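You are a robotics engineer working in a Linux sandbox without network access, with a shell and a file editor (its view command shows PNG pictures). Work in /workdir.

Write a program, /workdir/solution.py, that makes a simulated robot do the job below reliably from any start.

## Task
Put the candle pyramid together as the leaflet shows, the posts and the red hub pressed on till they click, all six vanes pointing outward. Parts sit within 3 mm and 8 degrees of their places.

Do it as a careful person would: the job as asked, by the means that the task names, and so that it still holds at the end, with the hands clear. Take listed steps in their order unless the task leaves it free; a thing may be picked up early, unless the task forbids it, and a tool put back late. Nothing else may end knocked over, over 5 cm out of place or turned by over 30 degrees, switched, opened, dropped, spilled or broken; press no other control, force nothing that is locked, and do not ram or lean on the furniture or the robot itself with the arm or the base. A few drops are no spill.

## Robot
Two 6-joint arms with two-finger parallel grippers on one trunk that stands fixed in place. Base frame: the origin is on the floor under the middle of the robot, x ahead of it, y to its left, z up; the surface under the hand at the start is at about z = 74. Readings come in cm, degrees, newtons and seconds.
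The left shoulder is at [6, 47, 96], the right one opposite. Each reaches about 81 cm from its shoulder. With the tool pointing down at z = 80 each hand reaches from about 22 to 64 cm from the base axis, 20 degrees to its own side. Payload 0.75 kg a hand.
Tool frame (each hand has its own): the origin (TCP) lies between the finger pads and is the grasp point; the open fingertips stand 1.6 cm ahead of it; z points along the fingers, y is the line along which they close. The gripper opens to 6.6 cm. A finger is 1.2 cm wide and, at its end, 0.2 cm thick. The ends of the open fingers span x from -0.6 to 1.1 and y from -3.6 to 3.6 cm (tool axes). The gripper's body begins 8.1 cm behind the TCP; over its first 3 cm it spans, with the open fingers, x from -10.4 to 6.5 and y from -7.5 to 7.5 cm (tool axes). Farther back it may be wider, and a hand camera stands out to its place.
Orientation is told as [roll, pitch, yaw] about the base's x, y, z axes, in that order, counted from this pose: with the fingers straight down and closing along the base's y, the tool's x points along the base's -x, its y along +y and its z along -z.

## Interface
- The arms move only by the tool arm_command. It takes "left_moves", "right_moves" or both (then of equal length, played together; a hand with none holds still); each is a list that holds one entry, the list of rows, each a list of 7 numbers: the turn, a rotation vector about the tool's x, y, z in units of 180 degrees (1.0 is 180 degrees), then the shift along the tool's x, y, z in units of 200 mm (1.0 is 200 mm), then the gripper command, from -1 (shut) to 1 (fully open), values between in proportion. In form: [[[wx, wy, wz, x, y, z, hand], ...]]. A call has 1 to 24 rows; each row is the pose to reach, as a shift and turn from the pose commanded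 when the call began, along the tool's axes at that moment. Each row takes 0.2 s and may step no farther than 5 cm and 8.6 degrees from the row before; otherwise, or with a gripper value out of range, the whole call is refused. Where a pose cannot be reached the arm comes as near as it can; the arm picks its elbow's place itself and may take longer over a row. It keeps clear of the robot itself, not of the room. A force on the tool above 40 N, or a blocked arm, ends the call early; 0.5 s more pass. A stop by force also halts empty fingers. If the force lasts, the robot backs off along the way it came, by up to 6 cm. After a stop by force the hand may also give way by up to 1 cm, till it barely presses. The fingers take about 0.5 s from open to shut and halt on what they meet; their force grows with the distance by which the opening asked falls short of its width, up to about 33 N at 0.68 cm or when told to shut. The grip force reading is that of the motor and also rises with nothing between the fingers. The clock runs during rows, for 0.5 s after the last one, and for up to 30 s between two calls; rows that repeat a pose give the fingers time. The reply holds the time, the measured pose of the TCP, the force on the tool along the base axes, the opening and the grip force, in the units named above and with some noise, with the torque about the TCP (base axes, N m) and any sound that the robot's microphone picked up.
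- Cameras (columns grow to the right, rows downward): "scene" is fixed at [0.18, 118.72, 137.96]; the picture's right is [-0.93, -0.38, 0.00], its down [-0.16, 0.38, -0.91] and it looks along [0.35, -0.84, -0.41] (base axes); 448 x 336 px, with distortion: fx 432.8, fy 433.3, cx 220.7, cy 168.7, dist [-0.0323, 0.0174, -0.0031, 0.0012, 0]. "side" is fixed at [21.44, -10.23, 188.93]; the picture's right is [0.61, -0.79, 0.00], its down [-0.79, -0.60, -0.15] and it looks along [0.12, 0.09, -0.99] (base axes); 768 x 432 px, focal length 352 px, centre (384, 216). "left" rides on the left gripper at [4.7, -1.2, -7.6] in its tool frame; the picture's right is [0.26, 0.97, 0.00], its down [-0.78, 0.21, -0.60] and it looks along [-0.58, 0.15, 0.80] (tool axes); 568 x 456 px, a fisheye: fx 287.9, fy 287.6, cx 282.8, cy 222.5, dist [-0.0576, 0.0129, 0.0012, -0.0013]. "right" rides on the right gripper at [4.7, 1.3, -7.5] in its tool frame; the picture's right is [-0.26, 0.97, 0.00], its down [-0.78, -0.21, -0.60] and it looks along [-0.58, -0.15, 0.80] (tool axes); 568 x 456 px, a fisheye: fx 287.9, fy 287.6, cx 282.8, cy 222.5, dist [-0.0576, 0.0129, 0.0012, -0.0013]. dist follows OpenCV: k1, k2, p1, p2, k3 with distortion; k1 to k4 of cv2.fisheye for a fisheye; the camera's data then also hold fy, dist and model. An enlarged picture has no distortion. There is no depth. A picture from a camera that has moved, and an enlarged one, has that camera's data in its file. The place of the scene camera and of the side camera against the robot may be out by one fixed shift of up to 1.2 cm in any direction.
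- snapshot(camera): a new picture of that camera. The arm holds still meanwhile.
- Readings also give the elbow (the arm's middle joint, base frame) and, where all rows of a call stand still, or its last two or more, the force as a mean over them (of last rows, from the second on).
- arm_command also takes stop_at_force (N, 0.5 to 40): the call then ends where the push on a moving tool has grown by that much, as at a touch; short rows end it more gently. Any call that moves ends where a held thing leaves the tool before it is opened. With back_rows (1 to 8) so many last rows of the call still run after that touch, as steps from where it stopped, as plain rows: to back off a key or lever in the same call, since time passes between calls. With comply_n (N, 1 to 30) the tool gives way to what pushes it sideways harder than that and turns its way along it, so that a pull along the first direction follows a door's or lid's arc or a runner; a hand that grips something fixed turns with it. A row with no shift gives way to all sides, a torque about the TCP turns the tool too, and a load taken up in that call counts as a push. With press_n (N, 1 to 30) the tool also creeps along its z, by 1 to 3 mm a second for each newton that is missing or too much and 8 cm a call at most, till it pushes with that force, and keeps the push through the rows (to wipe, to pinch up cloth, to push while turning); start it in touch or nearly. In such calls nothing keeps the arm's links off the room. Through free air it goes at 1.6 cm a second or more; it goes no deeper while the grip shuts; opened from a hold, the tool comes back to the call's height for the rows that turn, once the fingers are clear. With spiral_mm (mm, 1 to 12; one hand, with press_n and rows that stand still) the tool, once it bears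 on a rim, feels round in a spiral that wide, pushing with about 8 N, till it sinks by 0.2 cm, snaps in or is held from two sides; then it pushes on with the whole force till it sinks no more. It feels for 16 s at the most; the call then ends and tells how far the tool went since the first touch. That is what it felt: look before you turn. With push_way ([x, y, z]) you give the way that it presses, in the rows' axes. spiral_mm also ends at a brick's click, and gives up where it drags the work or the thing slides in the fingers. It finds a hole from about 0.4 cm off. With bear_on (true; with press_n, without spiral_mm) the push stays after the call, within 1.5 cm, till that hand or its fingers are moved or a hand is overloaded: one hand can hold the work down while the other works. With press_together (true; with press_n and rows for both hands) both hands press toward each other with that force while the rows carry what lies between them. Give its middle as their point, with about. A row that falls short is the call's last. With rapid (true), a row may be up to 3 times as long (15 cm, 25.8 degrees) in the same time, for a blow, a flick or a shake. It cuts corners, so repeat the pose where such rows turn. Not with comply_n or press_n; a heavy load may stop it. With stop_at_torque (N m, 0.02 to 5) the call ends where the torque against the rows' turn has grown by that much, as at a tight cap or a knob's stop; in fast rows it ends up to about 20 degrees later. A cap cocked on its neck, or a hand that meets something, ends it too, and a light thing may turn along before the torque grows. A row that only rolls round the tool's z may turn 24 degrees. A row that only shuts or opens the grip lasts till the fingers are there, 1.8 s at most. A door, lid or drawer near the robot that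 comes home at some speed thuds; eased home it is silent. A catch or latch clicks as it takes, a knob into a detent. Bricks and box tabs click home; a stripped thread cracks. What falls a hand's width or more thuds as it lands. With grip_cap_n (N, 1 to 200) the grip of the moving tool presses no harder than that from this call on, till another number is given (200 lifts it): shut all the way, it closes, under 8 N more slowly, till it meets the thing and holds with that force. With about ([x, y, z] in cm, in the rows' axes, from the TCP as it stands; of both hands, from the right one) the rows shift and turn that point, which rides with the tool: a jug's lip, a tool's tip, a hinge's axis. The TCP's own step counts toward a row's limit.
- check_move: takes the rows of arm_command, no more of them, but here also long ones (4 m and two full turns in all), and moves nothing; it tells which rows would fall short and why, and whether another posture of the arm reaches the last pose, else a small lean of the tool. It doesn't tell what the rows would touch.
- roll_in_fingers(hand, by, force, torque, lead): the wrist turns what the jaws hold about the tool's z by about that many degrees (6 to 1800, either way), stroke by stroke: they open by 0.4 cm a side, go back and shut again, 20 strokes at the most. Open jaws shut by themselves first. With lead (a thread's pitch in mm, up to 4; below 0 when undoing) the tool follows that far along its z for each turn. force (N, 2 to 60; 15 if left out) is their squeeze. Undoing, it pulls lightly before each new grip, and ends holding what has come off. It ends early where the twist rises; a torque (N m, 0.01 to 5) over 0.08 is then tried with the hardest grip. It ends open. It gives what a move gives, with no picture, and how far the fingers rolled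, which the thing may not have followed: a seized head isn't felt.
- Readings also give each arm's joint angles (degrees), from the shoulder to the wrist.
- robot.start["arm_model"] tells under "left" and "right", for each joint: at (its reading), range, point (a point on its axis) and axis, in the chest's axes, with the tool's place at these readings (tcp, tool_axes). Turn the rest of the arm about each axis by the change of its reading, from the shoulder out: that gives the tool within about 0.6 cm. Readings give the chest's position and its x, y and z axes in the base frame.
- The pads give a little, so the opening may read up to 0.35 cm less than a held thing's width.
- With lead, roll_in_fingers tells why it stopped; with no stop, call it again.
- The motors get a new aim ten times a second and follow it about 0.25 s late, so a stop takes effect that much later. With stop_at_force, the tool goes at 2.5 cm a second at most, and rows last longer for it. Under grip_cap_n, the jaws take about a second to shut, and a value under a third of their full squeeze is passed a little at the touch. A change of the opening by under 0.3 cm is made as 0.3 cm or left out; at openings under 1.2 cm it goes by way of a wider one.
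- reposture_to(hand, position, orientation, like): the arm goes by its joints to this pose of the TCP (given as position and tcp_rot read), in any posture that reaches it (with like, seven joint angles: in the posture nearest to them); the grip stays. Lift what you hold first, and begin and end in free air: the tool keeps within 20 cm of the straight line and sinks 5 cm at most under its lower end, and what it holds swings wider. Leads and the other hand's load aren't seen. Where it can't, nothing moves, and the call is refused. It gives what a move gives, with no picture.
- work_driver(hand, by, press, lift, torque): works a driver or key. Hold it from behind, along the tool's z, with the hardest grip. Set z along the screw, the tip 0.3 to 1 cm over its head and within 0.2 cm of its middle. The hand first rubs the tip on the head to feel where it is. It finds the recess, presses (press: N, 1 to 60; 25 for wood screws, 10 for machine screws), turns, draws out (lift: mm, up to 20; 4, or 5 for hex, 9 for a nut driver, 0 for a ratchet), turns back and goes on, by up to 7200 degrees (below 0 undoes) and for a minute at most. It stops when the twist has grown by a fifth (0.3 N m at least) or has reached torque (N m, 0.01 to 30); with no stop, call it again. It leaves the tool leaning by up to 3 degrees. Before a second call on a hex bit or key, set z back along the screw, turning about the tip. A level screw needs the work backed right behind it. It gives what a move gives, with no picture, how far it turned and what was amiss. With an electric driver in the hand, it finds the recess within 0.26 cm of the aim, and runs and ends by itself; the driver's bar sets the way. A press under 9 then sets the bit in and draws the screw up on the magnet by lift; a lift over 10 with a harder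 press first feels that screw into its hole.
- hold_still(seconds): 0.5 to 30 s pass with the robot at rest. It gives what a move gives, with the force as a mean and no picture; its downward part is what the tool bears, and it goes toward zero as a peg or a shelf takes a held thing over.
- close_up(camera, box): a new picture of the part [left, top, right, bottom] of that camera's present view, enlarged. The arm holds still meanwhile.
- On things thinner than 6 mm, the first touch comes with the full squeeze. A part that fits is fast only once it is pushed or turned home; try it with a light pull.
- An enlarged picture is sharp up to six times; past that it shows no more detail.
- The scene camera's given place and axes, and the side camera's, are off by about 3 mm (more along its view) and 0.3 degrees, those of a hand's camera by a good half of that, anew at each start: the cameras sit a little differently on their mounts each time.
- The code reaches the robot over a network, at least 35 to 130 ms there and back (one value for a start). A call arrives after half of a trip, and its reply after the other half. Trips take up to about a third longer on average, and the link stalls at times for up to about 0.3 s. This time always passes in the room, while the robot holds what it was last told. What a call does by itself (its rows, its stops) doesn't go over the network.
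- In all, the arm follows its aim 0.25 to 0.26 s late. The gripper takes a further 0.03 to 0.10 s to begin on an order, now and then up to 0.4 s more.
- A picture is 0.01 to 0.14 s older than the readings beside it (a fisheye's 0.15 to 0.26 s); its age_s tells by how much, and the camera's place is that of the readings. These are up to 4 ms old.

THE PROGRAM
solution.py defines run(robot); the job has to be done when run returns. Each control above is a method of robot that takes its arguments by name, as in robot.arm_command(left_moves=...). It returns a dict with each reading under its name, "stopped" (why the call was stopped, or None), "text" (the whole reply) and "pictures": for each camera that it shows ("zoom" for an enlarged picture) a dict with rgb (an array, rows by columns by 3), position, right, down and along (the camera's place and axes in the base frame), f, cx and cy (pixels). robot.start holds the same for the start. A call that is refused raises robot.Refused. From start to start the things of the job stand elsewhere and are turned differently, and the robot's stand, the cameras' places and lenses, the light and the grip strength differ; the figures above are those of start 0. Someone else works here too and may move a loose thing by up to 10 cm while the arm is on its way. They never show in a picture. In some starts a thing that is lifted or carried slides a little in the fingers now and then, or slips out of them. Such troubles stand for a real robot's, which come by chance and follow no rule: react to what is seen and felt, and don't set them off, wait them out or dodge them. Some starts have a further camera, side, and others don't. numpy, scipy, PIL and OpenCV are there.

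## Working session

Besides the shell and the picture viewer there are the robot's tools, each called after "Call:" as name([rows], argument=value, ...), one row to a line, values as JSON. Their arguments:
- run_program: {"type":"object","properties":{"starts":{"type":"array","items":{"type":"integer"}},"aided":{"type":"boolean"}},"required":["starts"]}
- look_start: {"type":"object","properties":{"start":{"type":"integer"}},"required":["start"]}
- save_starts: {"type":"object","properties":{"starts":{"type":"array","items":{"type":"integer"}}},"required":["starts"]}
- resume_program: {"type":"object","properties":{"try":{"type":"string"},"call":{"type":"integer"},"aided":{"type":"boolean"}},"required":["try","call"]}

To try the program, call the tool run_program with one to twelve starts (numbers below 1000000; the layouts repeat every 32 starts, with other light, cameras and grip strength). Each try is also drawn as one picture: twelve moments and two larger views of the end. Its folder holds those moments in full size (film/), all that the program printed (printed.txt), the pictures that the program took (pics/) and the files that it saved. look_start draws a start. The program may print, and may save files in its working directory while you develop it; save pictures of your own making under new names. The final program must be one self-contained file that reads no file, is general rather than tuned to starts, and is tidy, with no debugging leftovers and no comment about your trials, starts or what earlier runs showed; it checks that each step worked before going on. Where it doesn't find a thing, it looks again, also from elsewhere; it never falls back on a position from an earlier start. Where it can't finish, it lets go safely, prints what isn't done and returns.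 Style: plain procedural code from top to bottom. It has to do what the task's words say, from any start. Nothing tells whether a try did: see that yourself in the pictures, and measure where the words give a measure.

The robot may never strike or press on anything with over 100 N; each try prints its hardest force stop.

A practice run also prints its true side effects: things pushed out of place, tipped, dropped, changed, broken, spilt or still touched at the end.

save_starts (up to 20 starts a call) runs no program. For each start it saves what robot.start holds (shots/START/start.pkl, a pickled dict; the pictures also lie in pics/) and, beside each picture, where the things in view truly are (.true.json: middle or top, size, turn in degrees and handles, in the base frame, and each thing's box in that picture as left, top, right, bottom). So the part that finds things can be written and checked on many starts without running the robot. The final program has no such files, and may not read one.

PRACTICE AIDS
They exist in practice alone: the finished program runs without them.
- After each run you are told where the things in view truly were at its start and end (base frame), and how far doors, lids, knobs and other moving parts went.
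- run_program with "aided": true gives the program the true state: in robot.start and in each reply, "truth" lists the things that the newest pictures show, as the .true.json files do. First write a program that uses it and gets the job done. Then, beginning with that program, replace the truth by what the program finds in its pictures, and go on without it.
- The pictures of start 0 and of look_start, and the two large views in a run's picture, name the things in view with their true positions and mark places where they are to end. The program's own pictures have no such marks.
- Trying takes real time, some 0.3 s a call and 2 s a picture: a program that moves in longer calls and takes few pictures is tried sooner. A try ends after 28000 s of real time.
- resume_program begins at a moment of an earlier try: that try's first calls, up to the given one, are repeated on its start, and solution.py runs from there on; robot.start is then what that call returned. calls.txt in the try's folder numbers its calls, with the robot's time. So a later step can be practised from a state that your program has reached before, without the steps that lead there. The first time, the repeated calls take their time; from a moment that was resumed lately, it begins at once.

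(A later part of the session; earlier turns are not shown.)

```bash
cd /workdir && cat src/h_plan.py src/h2_ways.py
```

```text
# ------------------------------------------------------------ choosing grasps

def pinches(point, closing, toward, leans, width, cost=0.0, depth=0.0, final=True):
    """Grasps on a point that lies depth ahead of the TCP, leaning about the closing line.

    pose is the tool in the part's frame as it comes, shut as it holds; a final grasp can put the part in."""
    grasps = []
    for lean in leans:
        z = turn(lean * np.asarray(closing)) @ toward
        for y in (closing, -closing):
            x = np.cross(y, z)
            T = frame(point - depth * z - 0.1 * x, np.stack([x, y, z], 1))
            grasps.append(Record(pose=T, shut=T, width=width, cost=cost + 0.8 * (x[2] > 0.2), final=final))
            grasps[-1].plain = grasps[-1]
    return grasps


def askew(grasps, point, angles, axis=EX):
    """The grasps, and the same turned about an axis of the part, or with None about the tool's x.

    The fingers set the part right as they shut."""
    return grasps + [Record(**{**vars(g), "cost": g.cost + 0.2 + (a / 35) ** 2, "width": g.width + abs(a) / 35,
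                               "pose": nudged(g.pose, np.r_[a * (g.pose[:3, 0] if axis is None else axis), ORIGIN], point)})
                     for g in grasps for a in angles]


def upright_pinches(spots, leans, angles=()):
    """Grasps across a round part; from the side they may be askew by the angles, for when it lies."""
    grasps = []
    for height, width, cost, depth in spots:
        for lean in leans:
            plain = pinches(height * EZ, EY, -EZ, [lean], width, cost + height * np.sin(np.radians(lean)) ** 2 / 8, depth)
            grasps += askew(plain, height * EZ, angles if depth and 40 < lean < 140 else ())
    return grasps


def vane_pinches():
    """On the head's sides, for putting it in; on the peg, the head's length or the blade, for picking it up."""
    head, peg, middle = 1.05 * EZ, -0.55 * EZ, 0.38 * EZ
    sideways = [*range(30, 151, 15), *range(-150, -29, 15)]
    grasps = askew(pinches(head, EY, -EZ, range(-60, 61, 15), 1.2, 0, 0.8), head, (-25, -13, 13, 25))
    grasps += askew(pinches(peg, EX, EZ, range(-135, 136, 15), 0.66, 1.0, 1.3, False), peg, (-30, -15, 15, 30), EZ)
    grasps += askew(pinches(middle, EZ, EX, sideways, 3.2, 1.5, 1.3, False), middle, (-14, 14))
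    grasps += askew(pinches(1.18 * EZ, EX, -EZ, range(-45, 46, 15), 1.13, 2.5, 2.05, False), 1.6 * EZ, (-26, -13, 13, 26), None)
    across, normal = PITCH[:3, 1], PITCH[:3, 2]
    for along, out in ((4.8, 0.4), (6.8, 1.0)):
        for sign in (1, -1):
            point = along * EX + 1.18 * EZ - sign * out * across
            grasps += askew(pinches(point, normal, sign * across, sign * np.arange(-60, 81, 20), 0.25, 0.3, 0.6, False),
                            point, (-45, -33, -18, 18, 33, 45))
    for along, width in ((4.5, 3.1), (7.3, 4.2)):
        grasps += pinches(along * EX + 1.18 * EZ, across, normal, np.add(sideways, 90), width, 2.0, 1.1, False)
    return grasps


LEANS, SKEWS = (0, 15, 25, 35, 45, 55, 65, 75, 85, 95, 110, 130, 150, 180), (-32, -17, 17, 32)
GRASPS = {
    "turntable": upright_pinches([(13.5, 0.5, 0, 0), (10, 0.5, 0.2, 0), (3.6, 1.6, 1, 0.8)], LEANS),
    "tree": upright_pinches([(2.6, 2.3, 0, 0.8), (2.7, 2.3, 2.5, 0), (4.1, 1.7, 8, 0.7)], LEANS, SKEWS),
    "post": upright_pinches([(9.3, 1.6, 0, 0), (6.5, 1.6, 0, 0), (12.4, 1.8, 0.6, 0), (4.3, 1.6, 0.5, 0),
                             (9.3, 1.6, 1, 1.0), (4.3, 1.6, 1.2, 1.0), (12.4, 1.8, 1.4, 0.9)], LEANS, SKEWS),
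    "crown": [g for along in (3.3, 5) for g in pinches(along * EX + 0.55 * EZ, EY, -EZ, range(-180, 180, 10), 2.4, 0, 1.3)],
    "hub": upright_pinches([(2.35, 2.2, 0, 0.9)], LEANS[:7])
    + askew(pinches(3.3 * EY + 0.7 * EZ, EZ, -EY, (-40, 0, 40), 1.4, 1, 0.6, False), 3.3 * EY + 0.7 * EZ, (-20, 20)),
    "vane": vane_pinches(),
    "candle": upright_pinches([(5.3, 1.35, 0, 0), (5.5, 1.35, 0.7, 1.1), (2.2, 1.35, 1.2, 1.1)], LEANS, SKEWS),
}
BLADE_SPOT = np.array([3.8, 0, 1.18])
HANDLES = {"turntable": upright_pinches([(13.5, 0.5, 0, 0), (10, 0.5, 0.2, 0)], LEANS[:9]),
           "hub": askew(pinches(BLADE_SPOT, EY, -EZ, range(-60, 76, 15), 2.9, 0, 0.2), BLADE_SPOT, (-20, 20)),
           "base": upright_pinches([(1.05, 2.1, 0, 1.2)], LEANS[:7])}
SPINS = {"base": 15, "turntable": 15, "tree": 15, "post": 15, "crown": 120, "hub": 15, "vane": 360, "candle": 10}
HOVER = {"turntable": 2.4, "tree": 2.0, "post": 2.4, "crown": 6.3, "hub": 2.2, "vane": 2.2, "candle": 2.5}
CLICKING = ("post", "hub")
BACK = 5.0


def spins(kind):
    return np.array([spin(a * EZ) for a in range(0, 360, SPINS[kind])])


def open_span(width, room=2.0):
    return min(max(width + room, 0), FULL_OPENING)


def backed(T, distance):
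    return shifted(T, -distance * T[:3, 2])


def stance_cost(room, arm, q, span, rise):
    """What it costs in nearness to things and to full stretch to come in along the fingers to q, and to rise from there."""
    T, cost = links(arm.shoulder, q)[2], 0.0
    for pose, wanted in ((T, 0.7), (backed(T, BACK / 2), 1.2), (backed(T, BACK), 1.8), (shifted(T, rise * EZ), 1.2)):
        near = nearest_posture(arm, pose, q)
        if near is None or abs(near - q).max() > 45 or abs(near[4]) < 8 or near[2] < 18:
            return np.inf
        least = arm_gap(room, arm, near, span)
        if least < 0.03:
            return np.inf
        cost += 1.5 * max(1 - least / wanted, 0) ** 2 + (max(33 - near[2], 0) / 6) ** 2
    return cost


def push_cost(arm, poses):
    """What it costs that a push with a leaning tool twists the soft wrist."""
    lean, out = HAND_LENGTH * poses[:, :2, 2], unit(poses[:, :2, 3] - arm.shoulder[:2])
    return 0.07 * abs((lean * out).sum(1)) + 0.25 * abs((lean * out[:, ::-1] * [1, -1]).sum(1))


def best_stance(room, arm, poses, span, rise, limit=np.inf, pushing=False, shut_to=None):
    """The cheapest of the tool poses, with its posture and cost. The fingers may also have to fit there when shut to a width."""
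    q, strain = easiest_postures(arm.shoulder, poses)
    strain = strain + pushing * push_cost(arm, poses)
    best = Record(cost=np.inf)
    for k in np.argsort(strain):
        if strain[k] + 0.05 >= min(best.cost, limit):
            break
        cost = strain[k] + stance_cost(room, arm, q[k], span, rise)
        if cost < best.cost and (shut_to is None or arm_gap(room, arm, q[k], shut_to) > -0.1):
            best = Record(cost=cost, pose=poses[k], q=q[k], index=k)
    return best


for kind, grasps in GRASPS.items():
    grasps[:] = [g for g in grasps if all(
        gap(hand_solid(round(open_span(g.width, 1.2), 1)), backed(g.pose, back), SOLIDS[kind].cloud) > 0.1
        for back in (0, 1.5, 3))]


# ------------------------------------------------- planning a part's way to its seat

HAND_OVER_COST, SET_DOWN_COST, DRAG_COST = 3.0, 14.0, 14.0
MEETING_SPOTS = np.array([(x, y, z) for x in (31, 38) for y in (-12, 0, 12) for z in (90, 98, 107)], float)
MEETINGS = np.array([frame(MEETING_SPOTS[k % len(MEETING_SPOTS)], R)
                     for k, R in enumerate(Rotation.random(6000, random_state=0).as_matrix())])
RAKES = np.array([frame(ORIGIN, tool_turn(tilt, heading, roll)) @ frame([x, 0, -0.2])
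                  for roll, x in ((0, -1.6), (180, 1.3)) for tilt in range(15, 56, 5) for heading in range(-30, 31, 10)])
NO_WAY, BY_THE_TABLE = Record(cost=np.inf), Record(cost=SET_DOWN_COST, by=0)


def new_search(world, kind, seats):
    """What the planning for a kind of part keeps at hand. A setting is a turn of the rotor, with its cost."""
    carrier, middle = carrier_of(world, kind), first_of(world, "base").pose[:3, 3]
    moving = [p for p in world.parts if p.holder or p.kind == kind and is_loose(p) and norm(p.pose[:3, 3] - middle) < 12]
    spots = np.array([seat @ turned_by for seat in seats for turned_by in spins(kind)])
    search = Record(world=world, kind=kind, spots=spots, settings=[], known={}, least={})
    can_turn = kind == "tree" or kind == "vane" and bool(riders(world, carrier))
    for by in [0] + [30, -30, 60, -60, 90, -90, 120, -120, 150, -150, 180] * can_turn:
        turn_in_mind(carrier, by)
        cost = (1.5 + abs(by) / 60 + world.spoiled.get("swing", 0)) * (by != 0)
        search.settings.append(Record(by=by, cost=cost, room=room_of(world, moving), goals=pose_of(carrier) @ spots))
        turn_in_mind(carrier, -by)
    goals, costs = (np.array([getattr(s, name) for s in search.settings]) for name in ("goals", "cost"))
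    for arm in world.arms.values():
        least = {g: (easiest_postures(arm.shoulder, goals @ g.shut)[1].min(1) + costs).min()
                 for g in GRASPS[kind] if g.final and g.plain is g}
        search.least[arm] = np.array([least.get(g.plain, np.inf) for g in GRASPS[kind]])
    return search


def way_in(search, arm, hold, limit):
    """How an arm can put the part into a seat as it holds it, and by how much the rotor has to be turned for that."""
    best, key = NO_WAY, (arm.side, "place")
    for setting in search.settings if hold.final else []:
        effort = setting.cost + search.world.spoiled.get(key, 0)
        stance = best_stance(setting.room, arm, setting.goals @ hold.shut, open_span(hold.width, 1), HOVER[search.kind],
                             min(best.cost, limit) - effort, search.kind in CLICKING, hold.width)
        if effort + stance.cost < best.cost:
            best = Record(cost=effort + stance.cost, act="place", key=key, by=setting.by, stance=stance,
                          seat=search.spots[stance.index])
    return best


@lru_cache(100000)
def hands_apart(first, second, turned_by):
    """Whether two hands on one part keep clear of each other as one comes and the other goes."""
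    second = turned_grasp(second, spin(turned_by * EZ))
    for staying, moving in ((first, second), (second, first)):
        cloud = apply(staying.shut, hand_solid(round(staying.width, 1)).cloud).astype(np.float32)
        hand = hand_solid(round(open_span(moving.width), 1))
        if any(gap(hand, backed(moving.shut, back), cloud) < 0.7 for back in (0, BACK / 2, BACK)):
            return False
    return True


def meeting(search, giver, hold, grasp, limit):
    """The postures of both arms for a hand-over."""
    taker, room = other_arm(search.world, giver), search.settings[0].room
    poses = MEETINGS @ frame(-MIDDLES[search.kind])
    (giving, first), (taking, second) = (easiest_postures(a.shoulder, poses @ g.shut)
                                         for a, g in ((giver, hold), (taker, grasp)))
    costs = 0.5 * (first + second) + (MEETINGS[:, 2, 3] - 90) / 40
    for k in np.argsort(costs)[:40]:
        if costs[k] >= limit:
            break
        sides = ((giver, giving[k], hold, taker, taking[k]), (taker, taking[k], grasp, giver, giving[k]))
        if all(stance_cost(room, arm, q, FULL_OPENING, 0) == 0
               and arm_gap(Record(cloud=arm_cloud(other, beside, 0), table=0), arm, q, g.width) > 0.3
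               for arm, q, g, other, beside in sides):
            if body_gap(room, SOLIDS[search.kind], poses[k]) > 2:
                return Record(cost=costs[k], giving=giving[k], taking=taking[k])
    return NO_WAY


def way_on(search, arm, hold, passes, limit=np.inf):
    """The cheapest way from a hold to a seat, with up to so many hand-overs."""
    best, searched = search.known.get((arm, hold, passes), (NO_WAY, -np.inf))
    if best.cost < searched or limit <= searched:
        return best
    best, other = way_on(search, arm, hold, 0, limit) if passes else way_in(search, arm, hold, limit), other_arm(search.world, arm)
    if passes:
        grasps, turns = GRASPS[search.kind], range(0, 360, max(45, SPINS[search.kind]))
        least = np.minimum(search.least[other], HAND_OVER_COST + search.least[arm].min() if passes > 1 else np.inf)
        facing = np.array([g.shut[:3, 2] for g in grasps]) @ np.transpose([hold.shut[:3, 2] @ turn(a * EZ) for a in turns])
        costs = [g.cost + search.world.spoiled.get((other.side, g), 0) if g.plain is g else np.inf for g in grasps]
        efforts = HAND_OVER_COST + np.array(costs)[:, None] + 0.4 * facing
        bounds = efforts + least[:, None]
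        for k, t in zip(*np.unravel_index(np.argsort(bounds, None), bounds.shape)):
            allowed = min(best.cost - 0.5, limit, 18)
            if bounds[k, t] >= allowed:
                break
            if hands_apart(hold, grasps[k], turns[t]):
                rest = way_on(search, other, grasps[k], passes - 1, allowed - efforts[k, t])
                if efforts[k, t] + rest.cost < allowed:
                    grasp = turned_grasp(grasps[k], spin(turns[t] * EZ))
                    place = meeting(search, arm, hold, grasp, allowed - efforts[k, t] - rest.cost)
                    if place.cost < np.inf:
                        best = Record(cost=efforts[k, t] + rest.cost + place.cost, act="pass", key=(other.side, grasps[k]),
                                      by=rest.by, grasp=grasp, meeting=place)
    search.known[arm, hold, passes] = best, limit
    return best


def turned_grasp(grasp, turned_by):
    return Record(**{**vars(grasp), "pose": turned_by @ grasp.pose, "shut": turned_by @ grasp.shut})


def pick_options(search, part):
    """The grasps on a loose part, each with the least that its whole way can cost.

    Where room is short, a grasp may be taken with a narrower opening or a little higher.
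    A part that is stuck in its seat has to be drawn out as it was put in; one in a rack may jam if it is taken askew."""
    world, options = search.world, []
    grasps = [g for g in GRASPS[part.kind] if g.plain is g or not (part.kind in ROUND and stands(part.pose))]
    stuck = norm(search.settings[0].goals[:, :3, 3] - part.pose[:3, 3], axis=1).min() < STEPS[part.kind].depth
    room = room_of(world, [part])
    room.table = min(room.table, np.inf if hangs(part) else corners_of(part)[:, 2].min()) - 0.05
    poses = part.pose @ spins(part.kind) @ np.array([g.pose for g in grasps])[:, None]
    for arm in world.arms.values():
        passed = HAND_OVER_COST + min(search.least[other_arm(world, arm)].min(), HAND_OVER_COST + search.least[arm].min())
        passed = min(passed, SET_DOWN_COST)
        strains = easiest_postures(arm.shoulder, poses)[1].min(1)
        onward = dict(zip(GRASPS[part.kind], np.minimum(search.least[arm], passed)))
        for grasp, tools, strain, least in zip(grasps, poses, strains, map(onward.get, grasps)):
            low, jams = tools[:, 2, 3].min() < room.table + 4, stands(part.pose) and grasp.plain is not grasp
            variants = [(0, 0), (0.9, 0)] + [(0, 0.3), (0.9, 0.3), (0.5, 0.6)] * int(low)
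            for narrower, higher in variants if grasp.final or not stuck else []:
                effort = grasp.cost + world.spoiled.get((part, arm.side, grasp), 0) + 1.5 * narrower + 3 * higher + 9 * jams
                options.append(Record(bound=effort + strain + least, effort=effort, least=least, part=part, room=room, arm=arm,
                                      grasp=grasp, width=grasp.width - narrower, tools=tools, higher=higher))
    return options


def way_up(search, parts):
    """The cheapest way for one of the loose parts; it begins with picking it up.

    From a tight spot, a part may have to be set down in the open to be taken in another way."""
    best = NO_WAY
    for o in sorted((option for part in parts for option in pick_options(search, part)), key=lambda option: option.bound):
        allowed = best.cost - 0.3 - o.effort
        if o.bound - o.effort >= allowed:
            break
        stance = best_stance(o.room, o.arm, frame(o.higher * EZ) @ o.tools, open_span(o.width), 3, allowed - o.least)
        if stance.cost + o.least < allowed:
            rest = way_on(search, o.arm, o.grasp.plain, 2, min(allowed - stance.cost, SET_DOWN_COST))
            rest = rest if rest.cost < SET_DOWN_COST else BY_THE_TABLE
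            if stance.cost + rest.cost < allowed:
                grasp = turned_grasp(o.grasp, spins(search.kind)[stance.index])
                grasp.width = o.width
                best = Record(cost=o.effort + stance.cost + rest.cost, act="pick", key=(o.part, o.arm.side, o.grasp), by=rest.by,
                              part=o.part, arm=o.arm, grasp=grasp, stance=stance)
    return best


def way_nearer(world, part):
    """How the shut fingers, laid over a lying part, can rake it toward a shoulder or into the open.

    At the limit of reach that is surer than a poor grasp; elsewhere it is the last resort."""
    body, room, best = SOLIDS[part.kind], room_of(world, [part]), NO_WAY
    spot, cloud = apply(part.pose, EZ if part.kind == "vane" else MIDDLES[part.kind]), apply(part.pose, body.cloud)
    spot[2] = cloud[norm((cloud - spot)[:, :2], axis=1) < 0.6, 2].max()
    near, least_gap = cKDTree(room.cloud), min(gap(body, part.pose, room.cloud) - 0.2, 0.1)
    for arm, heading, length in product(free_arms(world, spot), range(0, 360, 15), (3, 5, 7)):
        shift = polar(-length, heading)
        reach, left = (norm((point - arm.shoulder)[:2]) for point in (spot, spot + shift))
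        gain = max(reach, 58) - max(left, 58) + np.diff(np.minimum(near.query([spot, spot + shift])[0], 7))[0] / 2
        effort = (DRAG_COST if reach > 68 else 3 * DRAG_COST) - gain / 2 + world.spoiled.get((part, arm), 0)
        if gain > 0.5 and effort < best.cost and spot[0] + shift[0] > world.mat[0][0] + 5 and all(
                gap(body, shifted(part.pose, share * shift), room.cloud) > least_gap for share in (0.5, 1)):
            stance = best_stance(room, arm, frame(spot, turn(heading * EZ)) @ RAKES, 0, 3, 3 * (best.cost - effort))
            path = effort + stance.cost / 3 < best.cost and straight_path(arm, stance.q, shifted(stance.pose, shift))
            if path and all(arm_gap(room, arm, q, 0) > 0.3 for q in path):
                best = Record(cost=effort + stance.cost / 3, act="drag", key=(part, arm), by=0, part=part, arm=arm,
                              stance=stance, shift=shift)
    return best
```

```bash
cd /workdir && cat src/i2_find.py src/i_see.py
```

```text
# ------------------------------------------------------ finding parts on the table

CELL, LAYER = 0.3, 0.45
FIELD_CORNER, FIELD_SIZE = np.array([12.0, -72.0]), (20, 280, 450)
FIELD_PAINTS = range(7)


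def leaning(*tilts):
    return [turn(tilt * EY) for tilt in tilts]


# How many to look for, the main paint, the ways in which it may lie, its turns about the vertical,
# and how far above the table it may rest.
LYING = {
    "leaflet": (1, "white", leaning(0), range(-30, 31, 3), [0]),
    "wide rack": (5, "rack", leaning(0), range(0, 180, 5), [0]),
    "long rack": (2, "rack", leaning(0), range(0, 180, 5), [0]),
    "turntable": (1, "white", leaning(0, 20, 107), range(0, 360, 15), [0.2, 2.4]),
    "tree": (3, "green", leaning(0, 80, 102), range(0, 360, 20), [0, 1.2, 2.4]),
    "post": (3, "wood", leaning(0, 10, 80, 90), range(0, 360, 8), [0.2, 2.4]),
    "crown": (1, "brown", leaning(0) + [turn(tilt * EY) @ turn(a * EZ) for tilt in (12, 165) for a in (0, 60)],
              range(0, 360, 10), [0, 2.4]),
    "hub": (1, "red", leaning(0, 20, 143, 180), range(0, 360, 30), [0, 2.4]),
    "vane": (6, "wood", [R @ turn(roll * EX) for R in leaning(-13, 0, 13) for roll in range(-180, 180, 26)],
             range(0, 360, 12), [0, 0.9, 2.4]),
    "vane head": (1, "wood", leaning(90), range(0, 360, 12), [0]),
    "candle": (3, "red", leaning(0, 75, 90, 105), range(0, 360, 15), [0, 2.4]),
}
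RACKS = ("wide rack", "long rack")
LEAST_SCORE = {"leaflet": 0.42, "wide rack": 0.35, "long rack": 0.35, "turntable": 0.42, "tree": 0.42, "post": 0.38,
               "crown": 0.55, "hub": 0.5, "vane": 0.54, "vane head": 0.5, "candle": 0.61}


def mask_fingers(view):
    for corners in finger_corners(view.opening):
        cv2.fillConvexPoly(view.blind, cv2.convexHull(project(view, apply(view.tool, corners)).astype(np.int32)), 1)


def paint_field(views, floor):
    """For each cell of the room over a floor, and each paint, how well the views agree that it has that paint."""
    sums = np.zeros(FIELD_SIZE + (8,), np.float32)
    for view in views:
        seen = 1 - cv2.resize(view.blind, None, fx=0.5, fy=0.5, interpolation=cv2.INTER_AREA).astype(np.float32)
        maps = np.stack([image * seen for image in paint_maps(view, FIELD_PAINTS)] + [seen], -1)
        to_pixels = np.array([[view.f, 0, view.centre[0] - 0.5], [0, view.f, view.centre[1] - 0.5], [0, 0, 2]]) @ view.pose[:3, :3].T
        cells = np.stack(np.meshgrid(*map(np.arange, FIELD_SIZE[1:]), indexing="ij"), -1) * CELL + FIELD_CORNER
        local = np.dstack([cells, np.full(FIELD_SIZE[1:], floor)]) - view.pose[:3, 3]
        weight = (np.clip((75 - norm(local, axis=2)) / 30, 0, 1) * (local @ view.pose[:3, 2] > 10)).astype(np.float32)
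        for k, layer in enumerate(sums):
            H = to_pixels @ np.column_stack([CELL * EY, CELL * EX, np.r_[FIELD_CORNER, floor + k * LAYER] - view.pose[:3, 3]])
            layer += weight[..., None] * cv2.warpPerspective(maps, H, FIELD_SIZE[:0:-1], flags=cv2.INTER_LINEAR | cv2.WARP_INVERSE_MAP)
    sums /= sums[..., 7:] + 0.3
    return np.moveaxis(sums, -1, 0)


def probes(kind, R, lift):
    """Points in and beside a part that rests in an attitude, with their paints and weights, and the part's pose."""
    T = frame(-R @ MIDDLES[kind], R)
    T = shifted(T, (lift - apply(T, SOLIDS[kind].corners)[:, 2].min()) * EZ)
    S, eye = placed(SHAPES[kind], T), 500 * EZ
    edges = S.edges[S.edges[:, 13] < 2]
    inner = np.vstack([np.c_[edges[:, :3] - 0.17 * (edges[:, 6:9] + edges[:, 9:12]), edges[:, 12]], S.flanks[:, [0, 1, 2, 8]]])
    rows = outline(S, eye)
    outer = np.c_[rows[:, :3] + 0.6 * unit(rows[:, 6:9] * [1, 1, 0]), rows[:, 9]][rows[:, 10] == 0]
    outer = outer[~hidden(outer[:, :3] - 30 * EZ, eye, S.pieces)]
    groups = []
    for points, count, weight in ((inner, 40, 1), (outer, 24, -0.6)):
        points = points[(points[:, 2] < (FIELD_SIZE[0] - 1) * LAYER) & (points[:, 3] < len(FIELD_PAINTS))]
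        points = points[np.unique((points[:, :3] / 0.4).round(), axis=0, return_index=True)[1]]
        if len(points):
            chosen = np.random.default_rng(0).permutation(np.linspace(0, len(points) - 1, count).astype(int))
            groups.append(np.c_[points[chosen], np.full(count, weight / count)])
    return np.vstack(groups), T


def mat_of(field):
    """The corners of the mat."""
    bare = cv2.morphologyEx((field[PAINTS.index("mat"), 0] > 0.5).astype(np.uint8), cv2.MORPH_OPEN, np.ones((9, 9)))
    cells = np.argwhere(bare)
    return FIELD_CORNER + CELL * np.array([cells.min(0), cells.max(0)])


def stands(T):
    return T[2, 2] > 0.995


def proposals(world, field, kind):
    """Poses in which a part would fill cells of its paint and have none beside it, the best first."""
    _, paint, attitudes, yaws, lifts = LYING[kind]
    likely = cv2.dilate(field[PAINTS.index(paint)].max(0), np.ones((3, 3)))
    for part in world.parts:
        if is_loose(part) and not part.lost and LYING[part.kind][1] == paint:
            for corners in SOLIDS[part.kind].bodies:
                cells = (apply(part.pose, corners)[:, :2] - FIELD_CORNER) / CELL
                cv2.fillConvexPoly(likely, cv2.convexHull(cells[:, ::-1].round().astype(np.int32)), 0)
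    seeds = np.argwhere(likely[::2, ::2] > 0.55) * 2
    places = FIELD_CORNER + CELL * seeds
    seeds = seeds[(places > world.mat[0] - 3).all(1) & (places < world.mat[1] + [20, 3]).all(1)]
    if kind == "vane head":
        seeds = seeds[abs(FIELD_CORNER[1] + CELL * seeds[:, 1:] - world.mat[:, 1]).min(1) < 2.5]
    strides, flat, found = np.array(field.strides) // field.itemsize, field.ravel("K"), []
    for R in attitudes:
        for lift in lifts:
            points, T = probes(kind, R, lift)
            usual = stands(R) and lift == lifts[0]
            for yaw in yaws[:1] if kind in ROUND and stands(R) else yaws:
                cells = (apply(spin(yaw * EZ), points[:, :3]) / [CELL, CELL, LAYER]).round().astype(int)
                offsets = np.c_[points[:, 3].astype(int), cells[:, [2, 0, 1]]] @ strides
                spots = seeds[flat.take(seeds @ strides[2:] + offsets[:8, None], mode="clip").mean(0) > 0.4]
                scores = points[:, 4] @ flat.take(spots @ strides[2:] + offsets[:, None], mode="clip")
                for k in np.argsort(-scores)[:40 if usual else 12]:
                    found.append((scores[k] + 0.1 * usual, spots[k], yaw, T))
    found.sort(key=lambda entry: -entry[0])
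    return np.array([frame([*(FIELD_CORNER + spot * CELL), world.table], turn(yaw * EZ)) @ T
                     for score, spot, yaw, T in found[:6000] if score > 0.25]).reshape(-1, 4, 4)


def overlaps(kind, T, parts):
    """Whether a part in this pose would reach deep into one of the parts."""
    cloud = apply(T, SOLIDS[kind].cloud).astype(np.float32)
    for part in parts:
        planes, local = SOLIDS[part.kind].planes, apply(inv(pose_of(part)), cloud[::3])
        if norm(local.mean(0)) < 35:
            depth = (planes[..., :3] @ local.T + planes[..., 3:]).max(1).min(0)
            if (depth < (0.4 if part.kind == kind else -0.2)).mean() > (0.03 if kind in RACKS and part.kind in RACKS else 0.35):
                return True
    return False


def best_fit(world, views, kind, starts, known):
    """The best fit of a part, from several starting poses, to the nearest views."""
    middle, spot = MIDDLES[kind], apply(starts[0], MIDDLES[kind])
    views = [view for view in views if kind == "leaflet" or in_sight(view, project(view, spot))]
    views = sorted(views, key=lambda view: norm(view.pose[:3, 3] - spot))[:8]
    others = np.concatenate([np.zeros((0, SIDES + 4, 4))] + [SOLIDS[p.kind].planes @ inv(pose_of(p)) for p in known
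                                                            if norm(pose_of(p)[:3, 3] - spot) < 16])
    slack = (10, 10, 10, 0.7, 0.7, 0.7) if kind in STEPS else (0.1, 0.1, 5, 1, 1, 0.05)

    def fitted(T):
        return fit(views, [guess(SHAPES[kind], T, slack, middle, others)], (12, 8, 5, 3, 2), most=250)

    fits = [fitted(T) for T in starts]
    best = max(fits, key=lambda g: g.score)
    if kind == "vane":
        fits.append(fitted(best.pose @ frame(2.36 * EZ) @ spin(180 * EX)))
    if kind in ("post", "candle", "crown") and best.pose[2, 2] ** 2 > 0.9:
        upright = probes(kind, np.eye(3), LYING[kind][4][0])[1]
        R = turn(bearing_of(best.pose[:3, 0]) * EZ)
        fits.append(fitted(frame([*apply(best.pose, middle)[:2], world.table], R) @ upright))
    return max(fits, key=lambda g: g.score + 0.03 * stands(g.pose))


def find(world, views, field, kind, count):
    """Fits of up to so many parts of a kind that are not among the known ones."""
    known, least = [part for part in world.parts if not part.lost], LEAST_SCORE[kind]
    poses, middle = proposals(world, field, kind), MIDDLES[kind]
    marks = np.array([middle, middle + 3 * EZ] + [middle + 3 * EX] * (kind not in ROUND))
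    found, tries = [], 2 * count + 6
    while len(poses) and tries and sum(g.score > least + 0.05 for g in found) < count:
        places = marks @ poses[:, :3, :3].transpose(0, 2, 1) + poses[:, None, :3, 3]
        near, starts = norm((places[:, 0] - places[0, 0])[:, :2], axis=1) < 2, []
        for k in [0, *np.flatnonzero(near & (poses[:, 2, 2] > 0.995))[:1], *np.flatnonzero(near)]:
            if len(starts) < 4 and all(norm(places[k] - places[j], axis=1).max() > 1.6 for j in starts):
                starts.append(k)
        starts, poses = poses[starts], poses[~near]
        if not overlaps(kind, starts[0], known):
            best, tries = best_fit(world, views, kind, starts, known), tries - 1
            if best.score > least and best.views > 2 and not overlaps(kind, best.pose, known):
                found.append(best)
                known.append(new_part(kind, best.pose))
    return sorted(found, key=lambda g: -g.score)[:count]


def new_part(kind, pose):
    return Record(kind=kind, pose=pose, parent=None, holder=None, lost=False, pressed=0, failures=0)


# ------------------------------------------------------- seeing known parts

SYMMETRY = {"base": 120, "turntable": 120, "crown": 120, "hub": 60}
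ROUND = ("turntable", "tree", "post", "hub", "candle")
HOLD_SLACK = (3, 10, 3, 0.4, 0.15, 0.4)
# A seated vane's blade has play, so from near by its head alone tells how the hub stands.
STEADY = {**SHAPES, "vane": shape([SHAPES["vane"].edges[SHAPES["vane"].edges[:, 0] < 1]], [], SHAPES["vane"].pieces)}


def blockers(world, views, shown):
    """The pieces of the hands and of other things that may hide the shown parts from the views."""
    things = [(hand_solid(round(arm.opening, 1)), arm.pose, 2 if any(v.arm is arm for v in views) else None)
              for arm in world.arms.values()]
    things += [(SOLIDS[p.kind], pose_of(p), None) for p in world.parts if p not in shown]
    target, pieces = corners_of(*shown), [np.zeros((0, SIDES + 4, 4))]
    for body, T, count in things:
        for view in views:
            box, pixels = project(view, target), project(view, apply(T, body.corners))
            if np.all(pixels.max(0) > box.min(0) - 20) and np.all(pixels.min(0) < box.max(0) + 20):
                pieces.append(body.planes[:count] @ inv(T))
                break
    return np.concatenate(pieces)


def corners_of(*parts):
    return np.vstack([apply(pose_of(part), SOLIDS[part.kind].corners) for part in parts])


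def look_at(arm, *parts):
    return look(arm, corners_of(*parts), 25)


def best_spin(views, S, T, others, widest):
    """T turned about its z to where the holes, and whatever else is not round, fit best."""
    radial = abs((S.edges[:, :2] * S.edges[:, 3:5]).sum(1)) > 0.02 * norm(S.edges[:, :2], axis=1)
    marks = shape([S.edges[radial]], [S.flanks[norm(S.flanks[:, :2], axis=1) > 1]], S.pieces)
    angles = np.arange(-widest, widest + 1, 10)
    tries = [fit(views, [guess(marks, T @ spin(a * EZ), (0.1, 0.1, 8, 0.03, 0.03, 0.03), ORIGIN, others, T[:3, :3])], (11, 4))
             for a in angles]
    return tries[np.argmax([(t.agree - 0.4).sum() - abs(a) / 60 for t, a in zip(tries, angles)])].pose


def guess_for(world, views, part, slack, shapes=STEADY):
    """A part in its believed pose, with those that stand on it."""
    standing = [p for p in world.parts if p.parent is part]
    S = joined(SHAPES["vane head" if hangs(part) else part.kind], *[placed(shapes[p.kind], p.seat) for p in standing])
    axes = part.holder.pose[:3, :3] if part.holder else np.eye(3)
    others = blockers(world, views, [part] + standing)
    return guess(S, pose_of(part), slack, MIDDLES[part.kind], others, axes, not is_loose(part))


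def restarted(g, T):
    return Record(**{**vars(g), "pose": T, "expected": T})


def refit(world, views, part, slack, search=0.0, widest=0, shapes=STEADY):
    """Fits a part near its believed pose. It may lie as far off as search, and be turned about its z by widest."""
    best = fit(views, [guess_for(world, views, part, slack, shapes)])
    if search:
        start = slide(views[0], best.shape, best.expected, search, best.others)
        if norm(apply(start, best.pivot) - apply(best.pose, best.pivot)) > 0.1:
            found = fit(views, [restarted(best, start)])
            best = found if found.score > best.score + 0.02 else best
        for twist in world.chance.normal(0, np.minimum(slack, [5, 5, 5, 0.3, 0.3, 0.3]), (8, 6)):
            if best.score < 0.4 and best.count > 20 and not widest:
                found = fit(views, [restarted(best, nudged(start, twist, apply(start, best.pivot)))])
                best = found if found.score > best.score + 0.12 else best
    if widest:
        widest = widest if riders(world, part) else min(widest, SYMMETRY[part.kind] // 2)
        start = best_spin(views, best.shape, best.pose if search else best.expected, best.others, widest)
        if norm(turn_of(inv(start) @ best.pose)) > 2:
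            best = fit(views, [restarted(best, start)], (8, 5, 3, 2))
    best.sure = best.score > 0.25 and best.count > 20
    return best


def see_hold(world, arm, views):
    """Measures how the part lies in the fingers, where it may have swung round. Returns whether it was seen."""
    best = refit(world, views, arm.load, HOLD_SLACK, 0.8)
    if best.score < 0.4:
        for swung in (15, -15, 30, -30, 45, -45, 60, -60, 75, -75, 90, -90):
            start = nudged(best.expected, np.r_[swung * arm.pose[:3, 1], ORIGIN], apply(arm.pose, 0.5 * EZ))
            found = fit(views, [restarted(best, start)])
            if found.score > max(best.score + 0.1, 0.4) and found.count > 40:
                best, found.sure = found, True
    if best.sure:
        arm.load.grip = inv(arm.pose) @ best.pose
    return best.sure


def believe(world, part, T):
    """Takes over a part's pose as seen; a seated part moves the base along."""
    if part.holder:
        part.grip = inv(part.holder.pose) @ T
    elif is_loose(part):
        part.pose = T
    else:
        base, old = first_of(world, "base"), pose_of(part)
        base.pose = shifted(base.pose, (T - old)[:3, 3] * [1, 1, 0])
        turn_in_mind(part, turn_of(inv(old) @ T)[2] * (part.kind in SYMMETRY))


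def turn_in_mind(part, by):
    if part.kind == "base":
        part.pose = part.pose @ spin(by * EZ)
    else:
        part.seat = part.seat @ spin(by * EZ)


def motion_of(kind, old, new):
    """What takes a part from the old pose to the new, leaving out a round part's turn about its axis."""
    R = align(old[:3, 2], new[:3, 2]) if kind in ROUND else new[:3, :3] @ old[:3, :3].T
    return frame(new[:3, 3] - R @ old[:3, 3], R)
```

```bash
cd /workdir && cat src/o_mend.py src/p_job.py src/j_act.py; cat v/x4.py
```

```text
# ------------------------------------------------------------ when things go wrong

# The seated parts that a passing hand could knock out.
EXPOSED = ("vane", "candle")


def views_of(views, part):
    """The nearest views that have the part in them."""
    spot = apply(pose_of(part), MIDDLES[part.kind])
    showing = [view for view in views if in_sight(view, project(view, spot), 25)]
    return sorted(showing, key=lambda view: norm(view.pose[:3, 3] - spot))[:6]


def find_base_again(world, views):
    base, spot = first_of(world, "base"), spot_base(views)
    if spot is not None:
        base.pose = shifted(base.pose, (spot - base.pose)[:3, 3] * [1, 1, 0])
        found = refit(world, views_of(views, base), base, (1, 1, 8, 1, 1, 0.2), 0, 60)
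        if found.sure:
            base.pose, base.lost = found.pose, False


def seat_if_home(world, part):
    """A part that counts as loose but is seen in a free seat counts as seated."""
    carrier = carrier_of(world, part.kind)
    for seat in free_seats(world, part.kind) if is_seated(carrier) else []:
        off = inv(pose_of(carrier) @ seat) @ part.pose
        lean = angle(off[:3, 2], EZ) if part.kind in ROUND else min(norm(turn_of(off @ T)) for T in spins(part.kind))
        if is_home(part.kind, norm(off[:2, 3]), abs(off[2, 3]), lean):
            part.parent, part.seat = carrier, seat @ spin(turn_of(off)[2] * (part.kind in ROUND) * EZ)


def check_known(world, views):
    """Fits the known parts in the views. Loose ones that are gone count as lost; returns the doubtful seated ones."""
    base, doubtful = first_of(world, "base"), []
    if base.lost:
        find_base_again(world, views)
    for part in [base] + [p for kind in STEPS for p in world.parts if p.kind == kind and not p.holder]:
        seeing = views_of(views, part)
        if len(seeing) < 2:
            continue
        carries = part.kind in ("base", "turntable", "hub") and not is_loose(part)
        found = refit(world, seeing, part, (4, 4, 6, 0.5, 0.5, 0.4), 0, 180 * carries * (part is not base), SHAPES)
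        if found.count < 60:
            continue
        off = norm(apply(found.pose, found.pivot) - apply(pose_of(part), found.pivot))
        there = found.score > (LEAST_SCORE[part.kind] if part.lost and is_loose(part) else 0.33) and off < (0.6 if part.parent else 2)
        if there and (carries or is_loose(part)):
            believe(world, part, found.pose)
        part.lost = not there and not part.parent
        if there and is_loose(part):
            seat_if_home(world, part)
        if part.parent and not there and part.kind in EXPOSED:
            doubtful.append(part)
    return doubtful


def look_closer(world, parts):
    """Looks at seated parts from near by; those that are not home count as loose again."""
    for part in parts:
        if part.parent:
            sits_well(world, part, [])


def look_for_lost(world):
    """Looks for what is lost: near where it was, then farther round. What stays lost is forgotten."""
    spots = np.array([pose_of(part)[:3, 3] for part in world.parts if part.lost] or [TABLE_SPOTS.mean(0)])
    apart = norm((TABLE_SPOTS[:, None] - spots)[..., :2], axis=2).min(1)
    views = []
    for radius, count in ((14, 4), (28, 6), (200, 10)):
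        if any(part.lost for part in world.parts) or radius > 100:
            for arm in free_arms(world, spots[0])[:1 if radius < 20 else 2]:
                views += tour(world, arm, TABLE_SPOTS[apart < radius], count, (26, 42), [])
            look_closer(world, check_known(world, views))
            if take_stock(world, views) and not any(part.lost for part in world.parts):
                break
    world.parts = [part for part in world.parts if not (part.lost and is_loose(part))]
    for part in world.parts:
        part.lost = False


def set_down(world, arm):
    """Lays the held part on a free spot of the mat. Returns whether it did."""
    part, room, count = arm.load, room_for(world, arm), 3000
    turns = np.array([tool_turn(*a) for a in world.chance.uniform((-10, -180, -180), (70, 180, 180), (count, 3))])
    poses = np.array([frame(ORIGIN, R @ part.grip[:3, :3]) for R in turns])
    poses[:, :2, 3] = world.chance.uniform(world.mat[0] + 8, np.minimum(world.mat[1] - 8, 62), (count, 2))
    poses[:, 2, 3] = world.table + 0.25 - (poses[:, 2, :3] @ SOLIDS[part.kind].corners.T).min(1)
    tools = poses @ inv(part.grip)
    q, strain = easiest_postures(arm.shoulder, tools)
    costs = strain + poses[:, 2, :3] @ MIDDLES[part.kind] + poses[:, 2, 3] + norm(tools[:, :3, 3] - arm.pose[:3, 3], axis=1) / 40
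    costs -= np.minimum(cKDTree(room.cloud).query(poses[:, :3, 3])[0], 14) / 5
    for k in np.argsort(costs)[:np.isfinite(costs).sum()]:
        if gap(SOLIDS[part.kind], poses[k], room.cloud) >= FAR and stance_cost(room, arm, q[k], open_span(arm.opening), 4) < 1.5:
            if not go(world, arm, nearest_posture(arm, shifted(tools[k], 4 * EZ), q[k])) or glide(arm, tools[k], 1.0, free=False):
                return False
            part.pose, part.holder, part.lost, arm.load = pose_of(part), None, True, None
            let_go(arm)
            return True
    return False


def missing_clicks(world):
    seated = sum(part.kind in CLICKING and part.parent is not None for part in world.parts)
    return seated - sum(arm.clicks for arm in world.arms.values())


def press_again(world):
    """Presses once more on what is likeliest to lack its click; on a post by way of the crown, once that is on."""
    part = min((p for p in world.parts if p.kind in CLICKING and p.parent), key=lambda p: p.pressed)
    part.pressed += 1
    top, turns = part, spins(part.kind)
    if part.kind == "post" and not free_seats(world, "crown"):
        top = first_of(world, "crown")
        turns = [spin((bearing_of(part.seat[:3, 3]) - bearing_of(top.seat[:3, 0])) * EZ)]
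    grasps = [turned_grasp(grasp, T) for grasp in GRASPS[top.kind] if grasp.final for T in turns]
    poses, span = pose_of(top) @ np.array([grasp.pose for grasp in grasps]), open_span(max(grasp.width for grasp in grasps))
    stance, arm = min(((best_stance(room_of(world), arm, poses, span, 0, pushing=True), arm) for arm in world.arms.values()),
                      key=lambda pair: pair[0].cost)
    if stance.cost < np.inf and reach_for(world, arm, top, grasps[stance.index], stance.q):
        set_fingers(arm, 0, 5)
        press_home(world, top, arm, [arm])
        let_go(arm)


def inspect(world):
    """Looks at the finished pyramid from all round. Returns whether every part is still in its place."""
    base = first_of(world, "base")
    points = apply(base.pose, [polar(8, bearing, z) for bearing in range(0, 360, 60) for z in (3, 19)])
    views = [view for arm in world.arms.values() for view in tour(world, arm, points, 4, (27, 40), [])]
    look_closer(world, check_known(world, views))
    return not any(free_seats(world, kind) for kind in STEPS)


# ------------------------------------------------------------------ the job

PATIENCE = 32


def seats_to_fill(world, kind):
    """The free seats; of the posts' seats the farthest, since a post is in the way of those behind it."""
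    seats, base = free_seats(world, kind), first_of(world, "base")
    return [max(seats, key=lambda seat: (base.pose @ seat)[0, 3])] if kind == "post" else seats


def next_way(world, kind):
    """The part to go on with, and what to do with it."""
    search, held = new_search(world, kind, seats_to_fill(world, kind)), [part for part in world.parts if part.holder]
    if held:
        return Record(**vars(way_on(search, held[0].holder, hold_of(held[0]), 2)), part=held[0])
    loose = [part for part in world.parts if part.kind == kind and is_loose(part)]
    ways = [way_up(search, loose)]
    ways += [way_nearer(world, part) for part in loose if ways[0].cost > DRAG_COST and not stands(part.pose)]
    return min(ways, key=lambda way: way.cost)


def work_on(world, kind):
    """Takes the next step toward one more part of the kind in its place. A step once tried counts as dearer from then on."""
    way = next_way(world, kind)
    if np.isinf(way.cost):
        if not any(arm.load and set_down(world, arm) for arm in world.arms.values()):
            for part in world.parts:
                part.lost |= part.kind == kind and is_loose(part)
    elif way.by:
        swung = swing(world, carrier_of(world, kind), way.by)
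        world.spoiled["swing"] = world.spoiled.get("swing", 0) + (0.3 if swung else 2)
    else:
        done = {"drag": drag, "pick": pick, "pass": hand_over, "place": place}[way.act](world, way.part, way)
        world.spoiled[way.key] = world.spoiled.get(way.key, 0) + (0.4 if done else 1)
        way.part.failures += not done


def cup_strain(world, base_pose):
    """How hard it is for the hands to get at the three cups from the side."""
    tools = np.array([frame(polar(8.8, 0, 5.5), tool_turn(tilt, heading))
                      for tilt in (65, 75, 85) for heading in range(120, 241, 15)])
    return sum(min(easiest_postures(arm.shoulder, base_pose @ spin(a * EZ) @ tools)[1].min(initial=10)
                   for arm in world.arms.values()) for a in (60, 180, 300))


def turn_base(world):
    """Turns the bare base so that no cup lies behind the pyramid, where no hand would get at it."""
    base = first_of(world, "base")
    for _ in range(4):
        costs = {by: cup_strain(world, base.pose @ spin(by * EZ)) + abs(by) / 40 for by in range(-60, 61, 5)}
        by = min(costs, key=costs.get)
        if costs[by] < costs[0] - 1.5:
            swing(world, base, by)
        if base.lost:
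            look_for_lost(world)


def next_step(world):
    """Does what is next. Returns how much of the patience that takes if it leads nowhere, or 0 if all is done."""
    holding = [arm for arm in world.arms.values() if arm.load and still_held(world, arm)]
    due = [kind for kind in STEPS if free_seats(world, kind)]
    if any(part.lost and not (holding and is_loose(part)) for part in world.parts):
        look_for_lost(world)
    elif holding and holding[0].load.failures < 5 and is_seated(carrier_of(world, holding[0].load.kind)):
        work_on(world, holding[0].load.kind)
    elif holding:
        holding[0].load.failures = 0
        set_down(world, holding[0])
    elif missing_clicks(world) > 0 and any(p.kind in CLICKING and p.parent and p.pressed < 2 for p in world.parts):
        press_again(world)
    elif not due:
        return 0 if inspect(world) else 1
    elif any(part.kind == due[0] and not part.parent for part in world.parts):
        work_on(world, due[0])
    else:
        look_for_lost(world)
        return 8
    return 1


def assemble(world):
    """Works through the leaflet till all is in place, or till many steps in a row have led nowhere."""
    most, patience, effort = 0, PATIENCE, 1
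    while patience > 0 and effort:
        effort = next_step(world)
        seated = len(riders(world, first_of(world, "base")))
        patience -= effort
        if seated > most:
            most, patience, world.spoiled = seated, PATIENCE, {}


def finish(world):
    """Lays down what is still held, takes the hands away and tells what is not done."""
    for arm in world.arms.values():
        if arm.load and not any(set_down(world, arm) for _ in range(3)):
            print("The", arm.side, "hand found no room to lay down the", arm.load.kind)
    for arm in 2 * list(world.arms.values()):
        park(world, arm)
    undone = [f"{len(free_seats(world, kind))} x {kind}" for kind in STEPS if free_seats(world, kind)]
    undone += [f"{missing_clicks(world)} x click"] * (missing_clicks(world) > 0)
    print("Not done: " + ", ".join(undone) if undone else "The pyramid is put together.")


def run(robot):
    world = new_world(robot)
    if survey(world):
        turn_base(world)
        assemble(world)
    else:
        print("The base was not found.")
    finish(world)


# ------------------------------------------------------------- getting around

SIGHT = unit([-0.26, 0, 0.96])
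VIEW_TURNS = np.array([tool_turn(tilt, heading, roll) for heading in range(-180, 180, 12)
                       for roll, tilts in ((0, (-10, 5, 20, 35, 50, 62)), (180, (20, 35, 50, 65, 80))) for tilt in tilts])


def go(world, arm, goal, span=None):
    """Takes the arm round everything to a posture. Where the wrist is straight, it goes by its joints."""
    span = arm.span if span is None else span
    width = arm.opening if arm.load else max(span, arm.opening)
    path = next(filter(None, (route(world, arm, goal, width, margin) for margin in (2.0, 1.3, 0.7))), None)
    if path is None:
        other = other_arm(world, arm)
        return not other.load and not is_parked(other) and goal is not arm.rest and park(world, other) and go(world, arm, goal, span)
    pending = []
    for a, b in zip([arm.q, *path], path):
        steps = np.linspace(a, b, 60)
        straight = np.flatnonzero(abs(steps[:, 4]) < 8)
        if len(straight):
            entry, way_out = steps[max(straight[0] - 1, 0)], steps[min(straight[-1] + 1, 59)]
            if straight[0] and follow(arm, pending + [entry], rest=0, span=span):
                return False
            if any(anchor(arm, q) for q in np.linspace(entry, way_out, int(travel(arm, entry, way_out) / 15) + 2)[1:]):
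                return False
            pending = []
        pending.append(b)
    return not follow(arm, pending, span=span)


def glide(arm, T, pace, free=True):
    """Moves the tool straight to T."""
    path = straight_path(arm, arm.q, T)
    return "out of reach" if path is None else follow(arm, path, pace, free=free)


def is_parked(arm):
    return travel(arm, arm.q, arm.rest) < 3


def park(world, arm):
    return is_parked(arm) or go(world, arm, arm.rest)


def make_way(world, arm, q):
    """Parks the other arm if it is idle and near to the posture q of this one."""
    other = other_arm(world, arm)
    apart = cKDTree(arm_cloud(other, other.q, 0)[::8]).query(arm_cloud(arm, q, 0)[::8])[0].min()
    if apart < 10 and not other.load:
        park(world, other)


def viewpoint(world, arm, points, dip, distances=(17, 21, 27), shown=()):
    """A posture from which the arm's camera sees the points, looking down by about dip."""
    focus, room = points.mean(0), room_for(world, arm)
    sights = np.tile(VIEW_TURNS @ SIGHT, (len(distances), 1))
    eyes = focus - sights * np.repeat(distances, len(VIEW_TURNS))[:, None]
    poses = np.tile(np.eye(4), (len(eyes), 1, 1))
    poses[:, :3, :3] = np.tile(VIEW_TURNS, (len(distances), 1, 1))
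    poses[:, :3, 3] = eyes - poses[:, :3, :3] @ arm.mount[:3, 3]
    q, costs = easiest_postures(arm.shoulder, poses)
    costs = 0.5 * costs + norm(eyes - focus, axis=1) / 8 + ((np.degrees(np.arcsin(-sights[:, 2])) - dip) / 14) ** 2
    costs += np.nan_to_num(norm(q - arm.q, axis=1)) / 200
    other = other_arm(world, arm)
    pieces = np.concatenate([hand_solid(round(other.opening, 1)).planes @ inv(other.pose)]
                            + [SOLIDS[p.kind].planes @ inv(pose_of(p)) for p in world.parts if p not in shown])
    ahead = Record(table=room.table, cloud=apply(shifted(other.pose, -4 * EZ), hand_solid(3).cloud).astype(np.float32))
    best, goal, rooms = np.inf, None, [room, ahead, *sweep_of_vanes(world)]
    for k in np.argsort(costs):
        if costs[k] >= best:
            break
        cost = costs[k] + 6 * hidden(points, eyes[k], pieces).mean()
        if cost < best and all(arm_gap(r, arm, q[k], FULL_OPENING, arm.load) > 2.4 for r in rooms):
            best, goal = cost, q[k]
    return goal


def watch(world, arm, points, dip, distances=(17, 21, 27), shown=()):
    """Takes an arm to where its camera sees the points."""
    goal = viewpoint(world, arm, points, dip, distances, shown)
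    return goal is not None and go(world, arm, goal, None if arm.load else FULL_OPENING)
def pull(arm,start,point,F):
    if not arm.anchored: anchor(arm)
    extra,band=(v.mean(0) for v in frictions(arm,start)); load=torques(arm,start,point,F)
    aim=start-arm.offsets-sag(arm,start)-extra+COMPLIANCE*load+band*np.tanh(load/0.3)
    return send(arm,spread(arm,[aim],0.5)+[aim]*2)
def turn_base(world): pass
def finish(world): pass
def assemble(world):
    arm=world.arms['right']
    part=max((p for p in world.parts if p.kind=='vane' and is_loose(p) and stands(p.pose)),key=lambda p:p.pose[0,3])
    far=part.pose[0,3]>67; rng=np.random.default_rng(int(arm.lens['f']*1000))
    trials=[(45,0,0),(45,.2,0),(45,-.2,0),(45,0,.2),(45,0,-.2),(45,.4,0),(60,0,0),(60,.2,0)]; trials=[trials[k] for k in rng.permutation(8)]+[(45,0,0)]
    for n,(lean,fx,fy) in enumerate(trials):
        room=room_of(world,[part]); room.table=min(room.table,corners_of(part)[:,2].min())-0.05
        gs=pinches(1.18*EZ,EX,-EZ,[lean,-lean],1.13,2.5,2.05,False) if lean==45 else pinches(1.72*EZ,EX,-EZ,[lean,-lean],1.13,2.5,1.75,False)
        st=best_stance(room,arm,part.pose@np.array([x.pose for x in gs]),open_span(gs[0].width),3)
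        if st.cost==np.inf: print(lean,'no stance'); continue
        if reach_for(world,arm,part,gs[st.index],st.q) is None: print('no reach'); part.lost=False; continue
        seat=part.pose.copy(); set_fingers(arm,0,5); T=arm.pose.copy(); q0=arm.q; out='%d %.1f %.1f o%.2f:'%(lean,fx,fy,arm.opening); last=n==8
        for F in (3,5,7,10) if not last else (4,4,5,5,6,6,7,7,8,8):
            d=max(arm.pose[2,3]-T[2,3],0)*EZ; q=nearest_posture(arm,shifted(T,d),q0)
            stop=pull(arm,q,seat[:3,3]+d,F*np.array([fx,fy,1.0])); m=arm.pose[:3,3]-T[:3,3]
            out+=' [%d: %d %d %d F%d %d %d]'%(F,*(100*m),*arm.force)
            if m[2]>(1.5 if last else 0.45) or arm.opening<0.3: break
        part.pose=shifted(seat,m); v=[look_at(arm,part)]; f1=refit(world,v,part,(6,6,6,.5,.5,.5),1.0)
        part.pose=seat; f2=refit(world,v,part,(6,6,6,.5,.5,.5),1.0); fb=max(f1,f2,key=lambda x:x.score); rise=fb.pose[2,3]-seat[2,3]
        print(out,'vane %.2f (%.2f) o%.2f'%(rise,fb.score,arm.opening))
        if last: break
        if arm.opening>0.3: glide(arm,T,0.7,free=False); settle(arm,T[:3,3])
        set_fingers(arm,open_span(1.2),4); let_go(arm)
        fb=refit(world,[look_at(arm,part)],part,(6,6,6,.5,.5,.5),1.0)
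        if fb.score<0.4 or fb.pose[2,2]<0.98: print('out of the rack',fb.score,fb.pose[:3,3]); break
        part.pose=fb.pose
```

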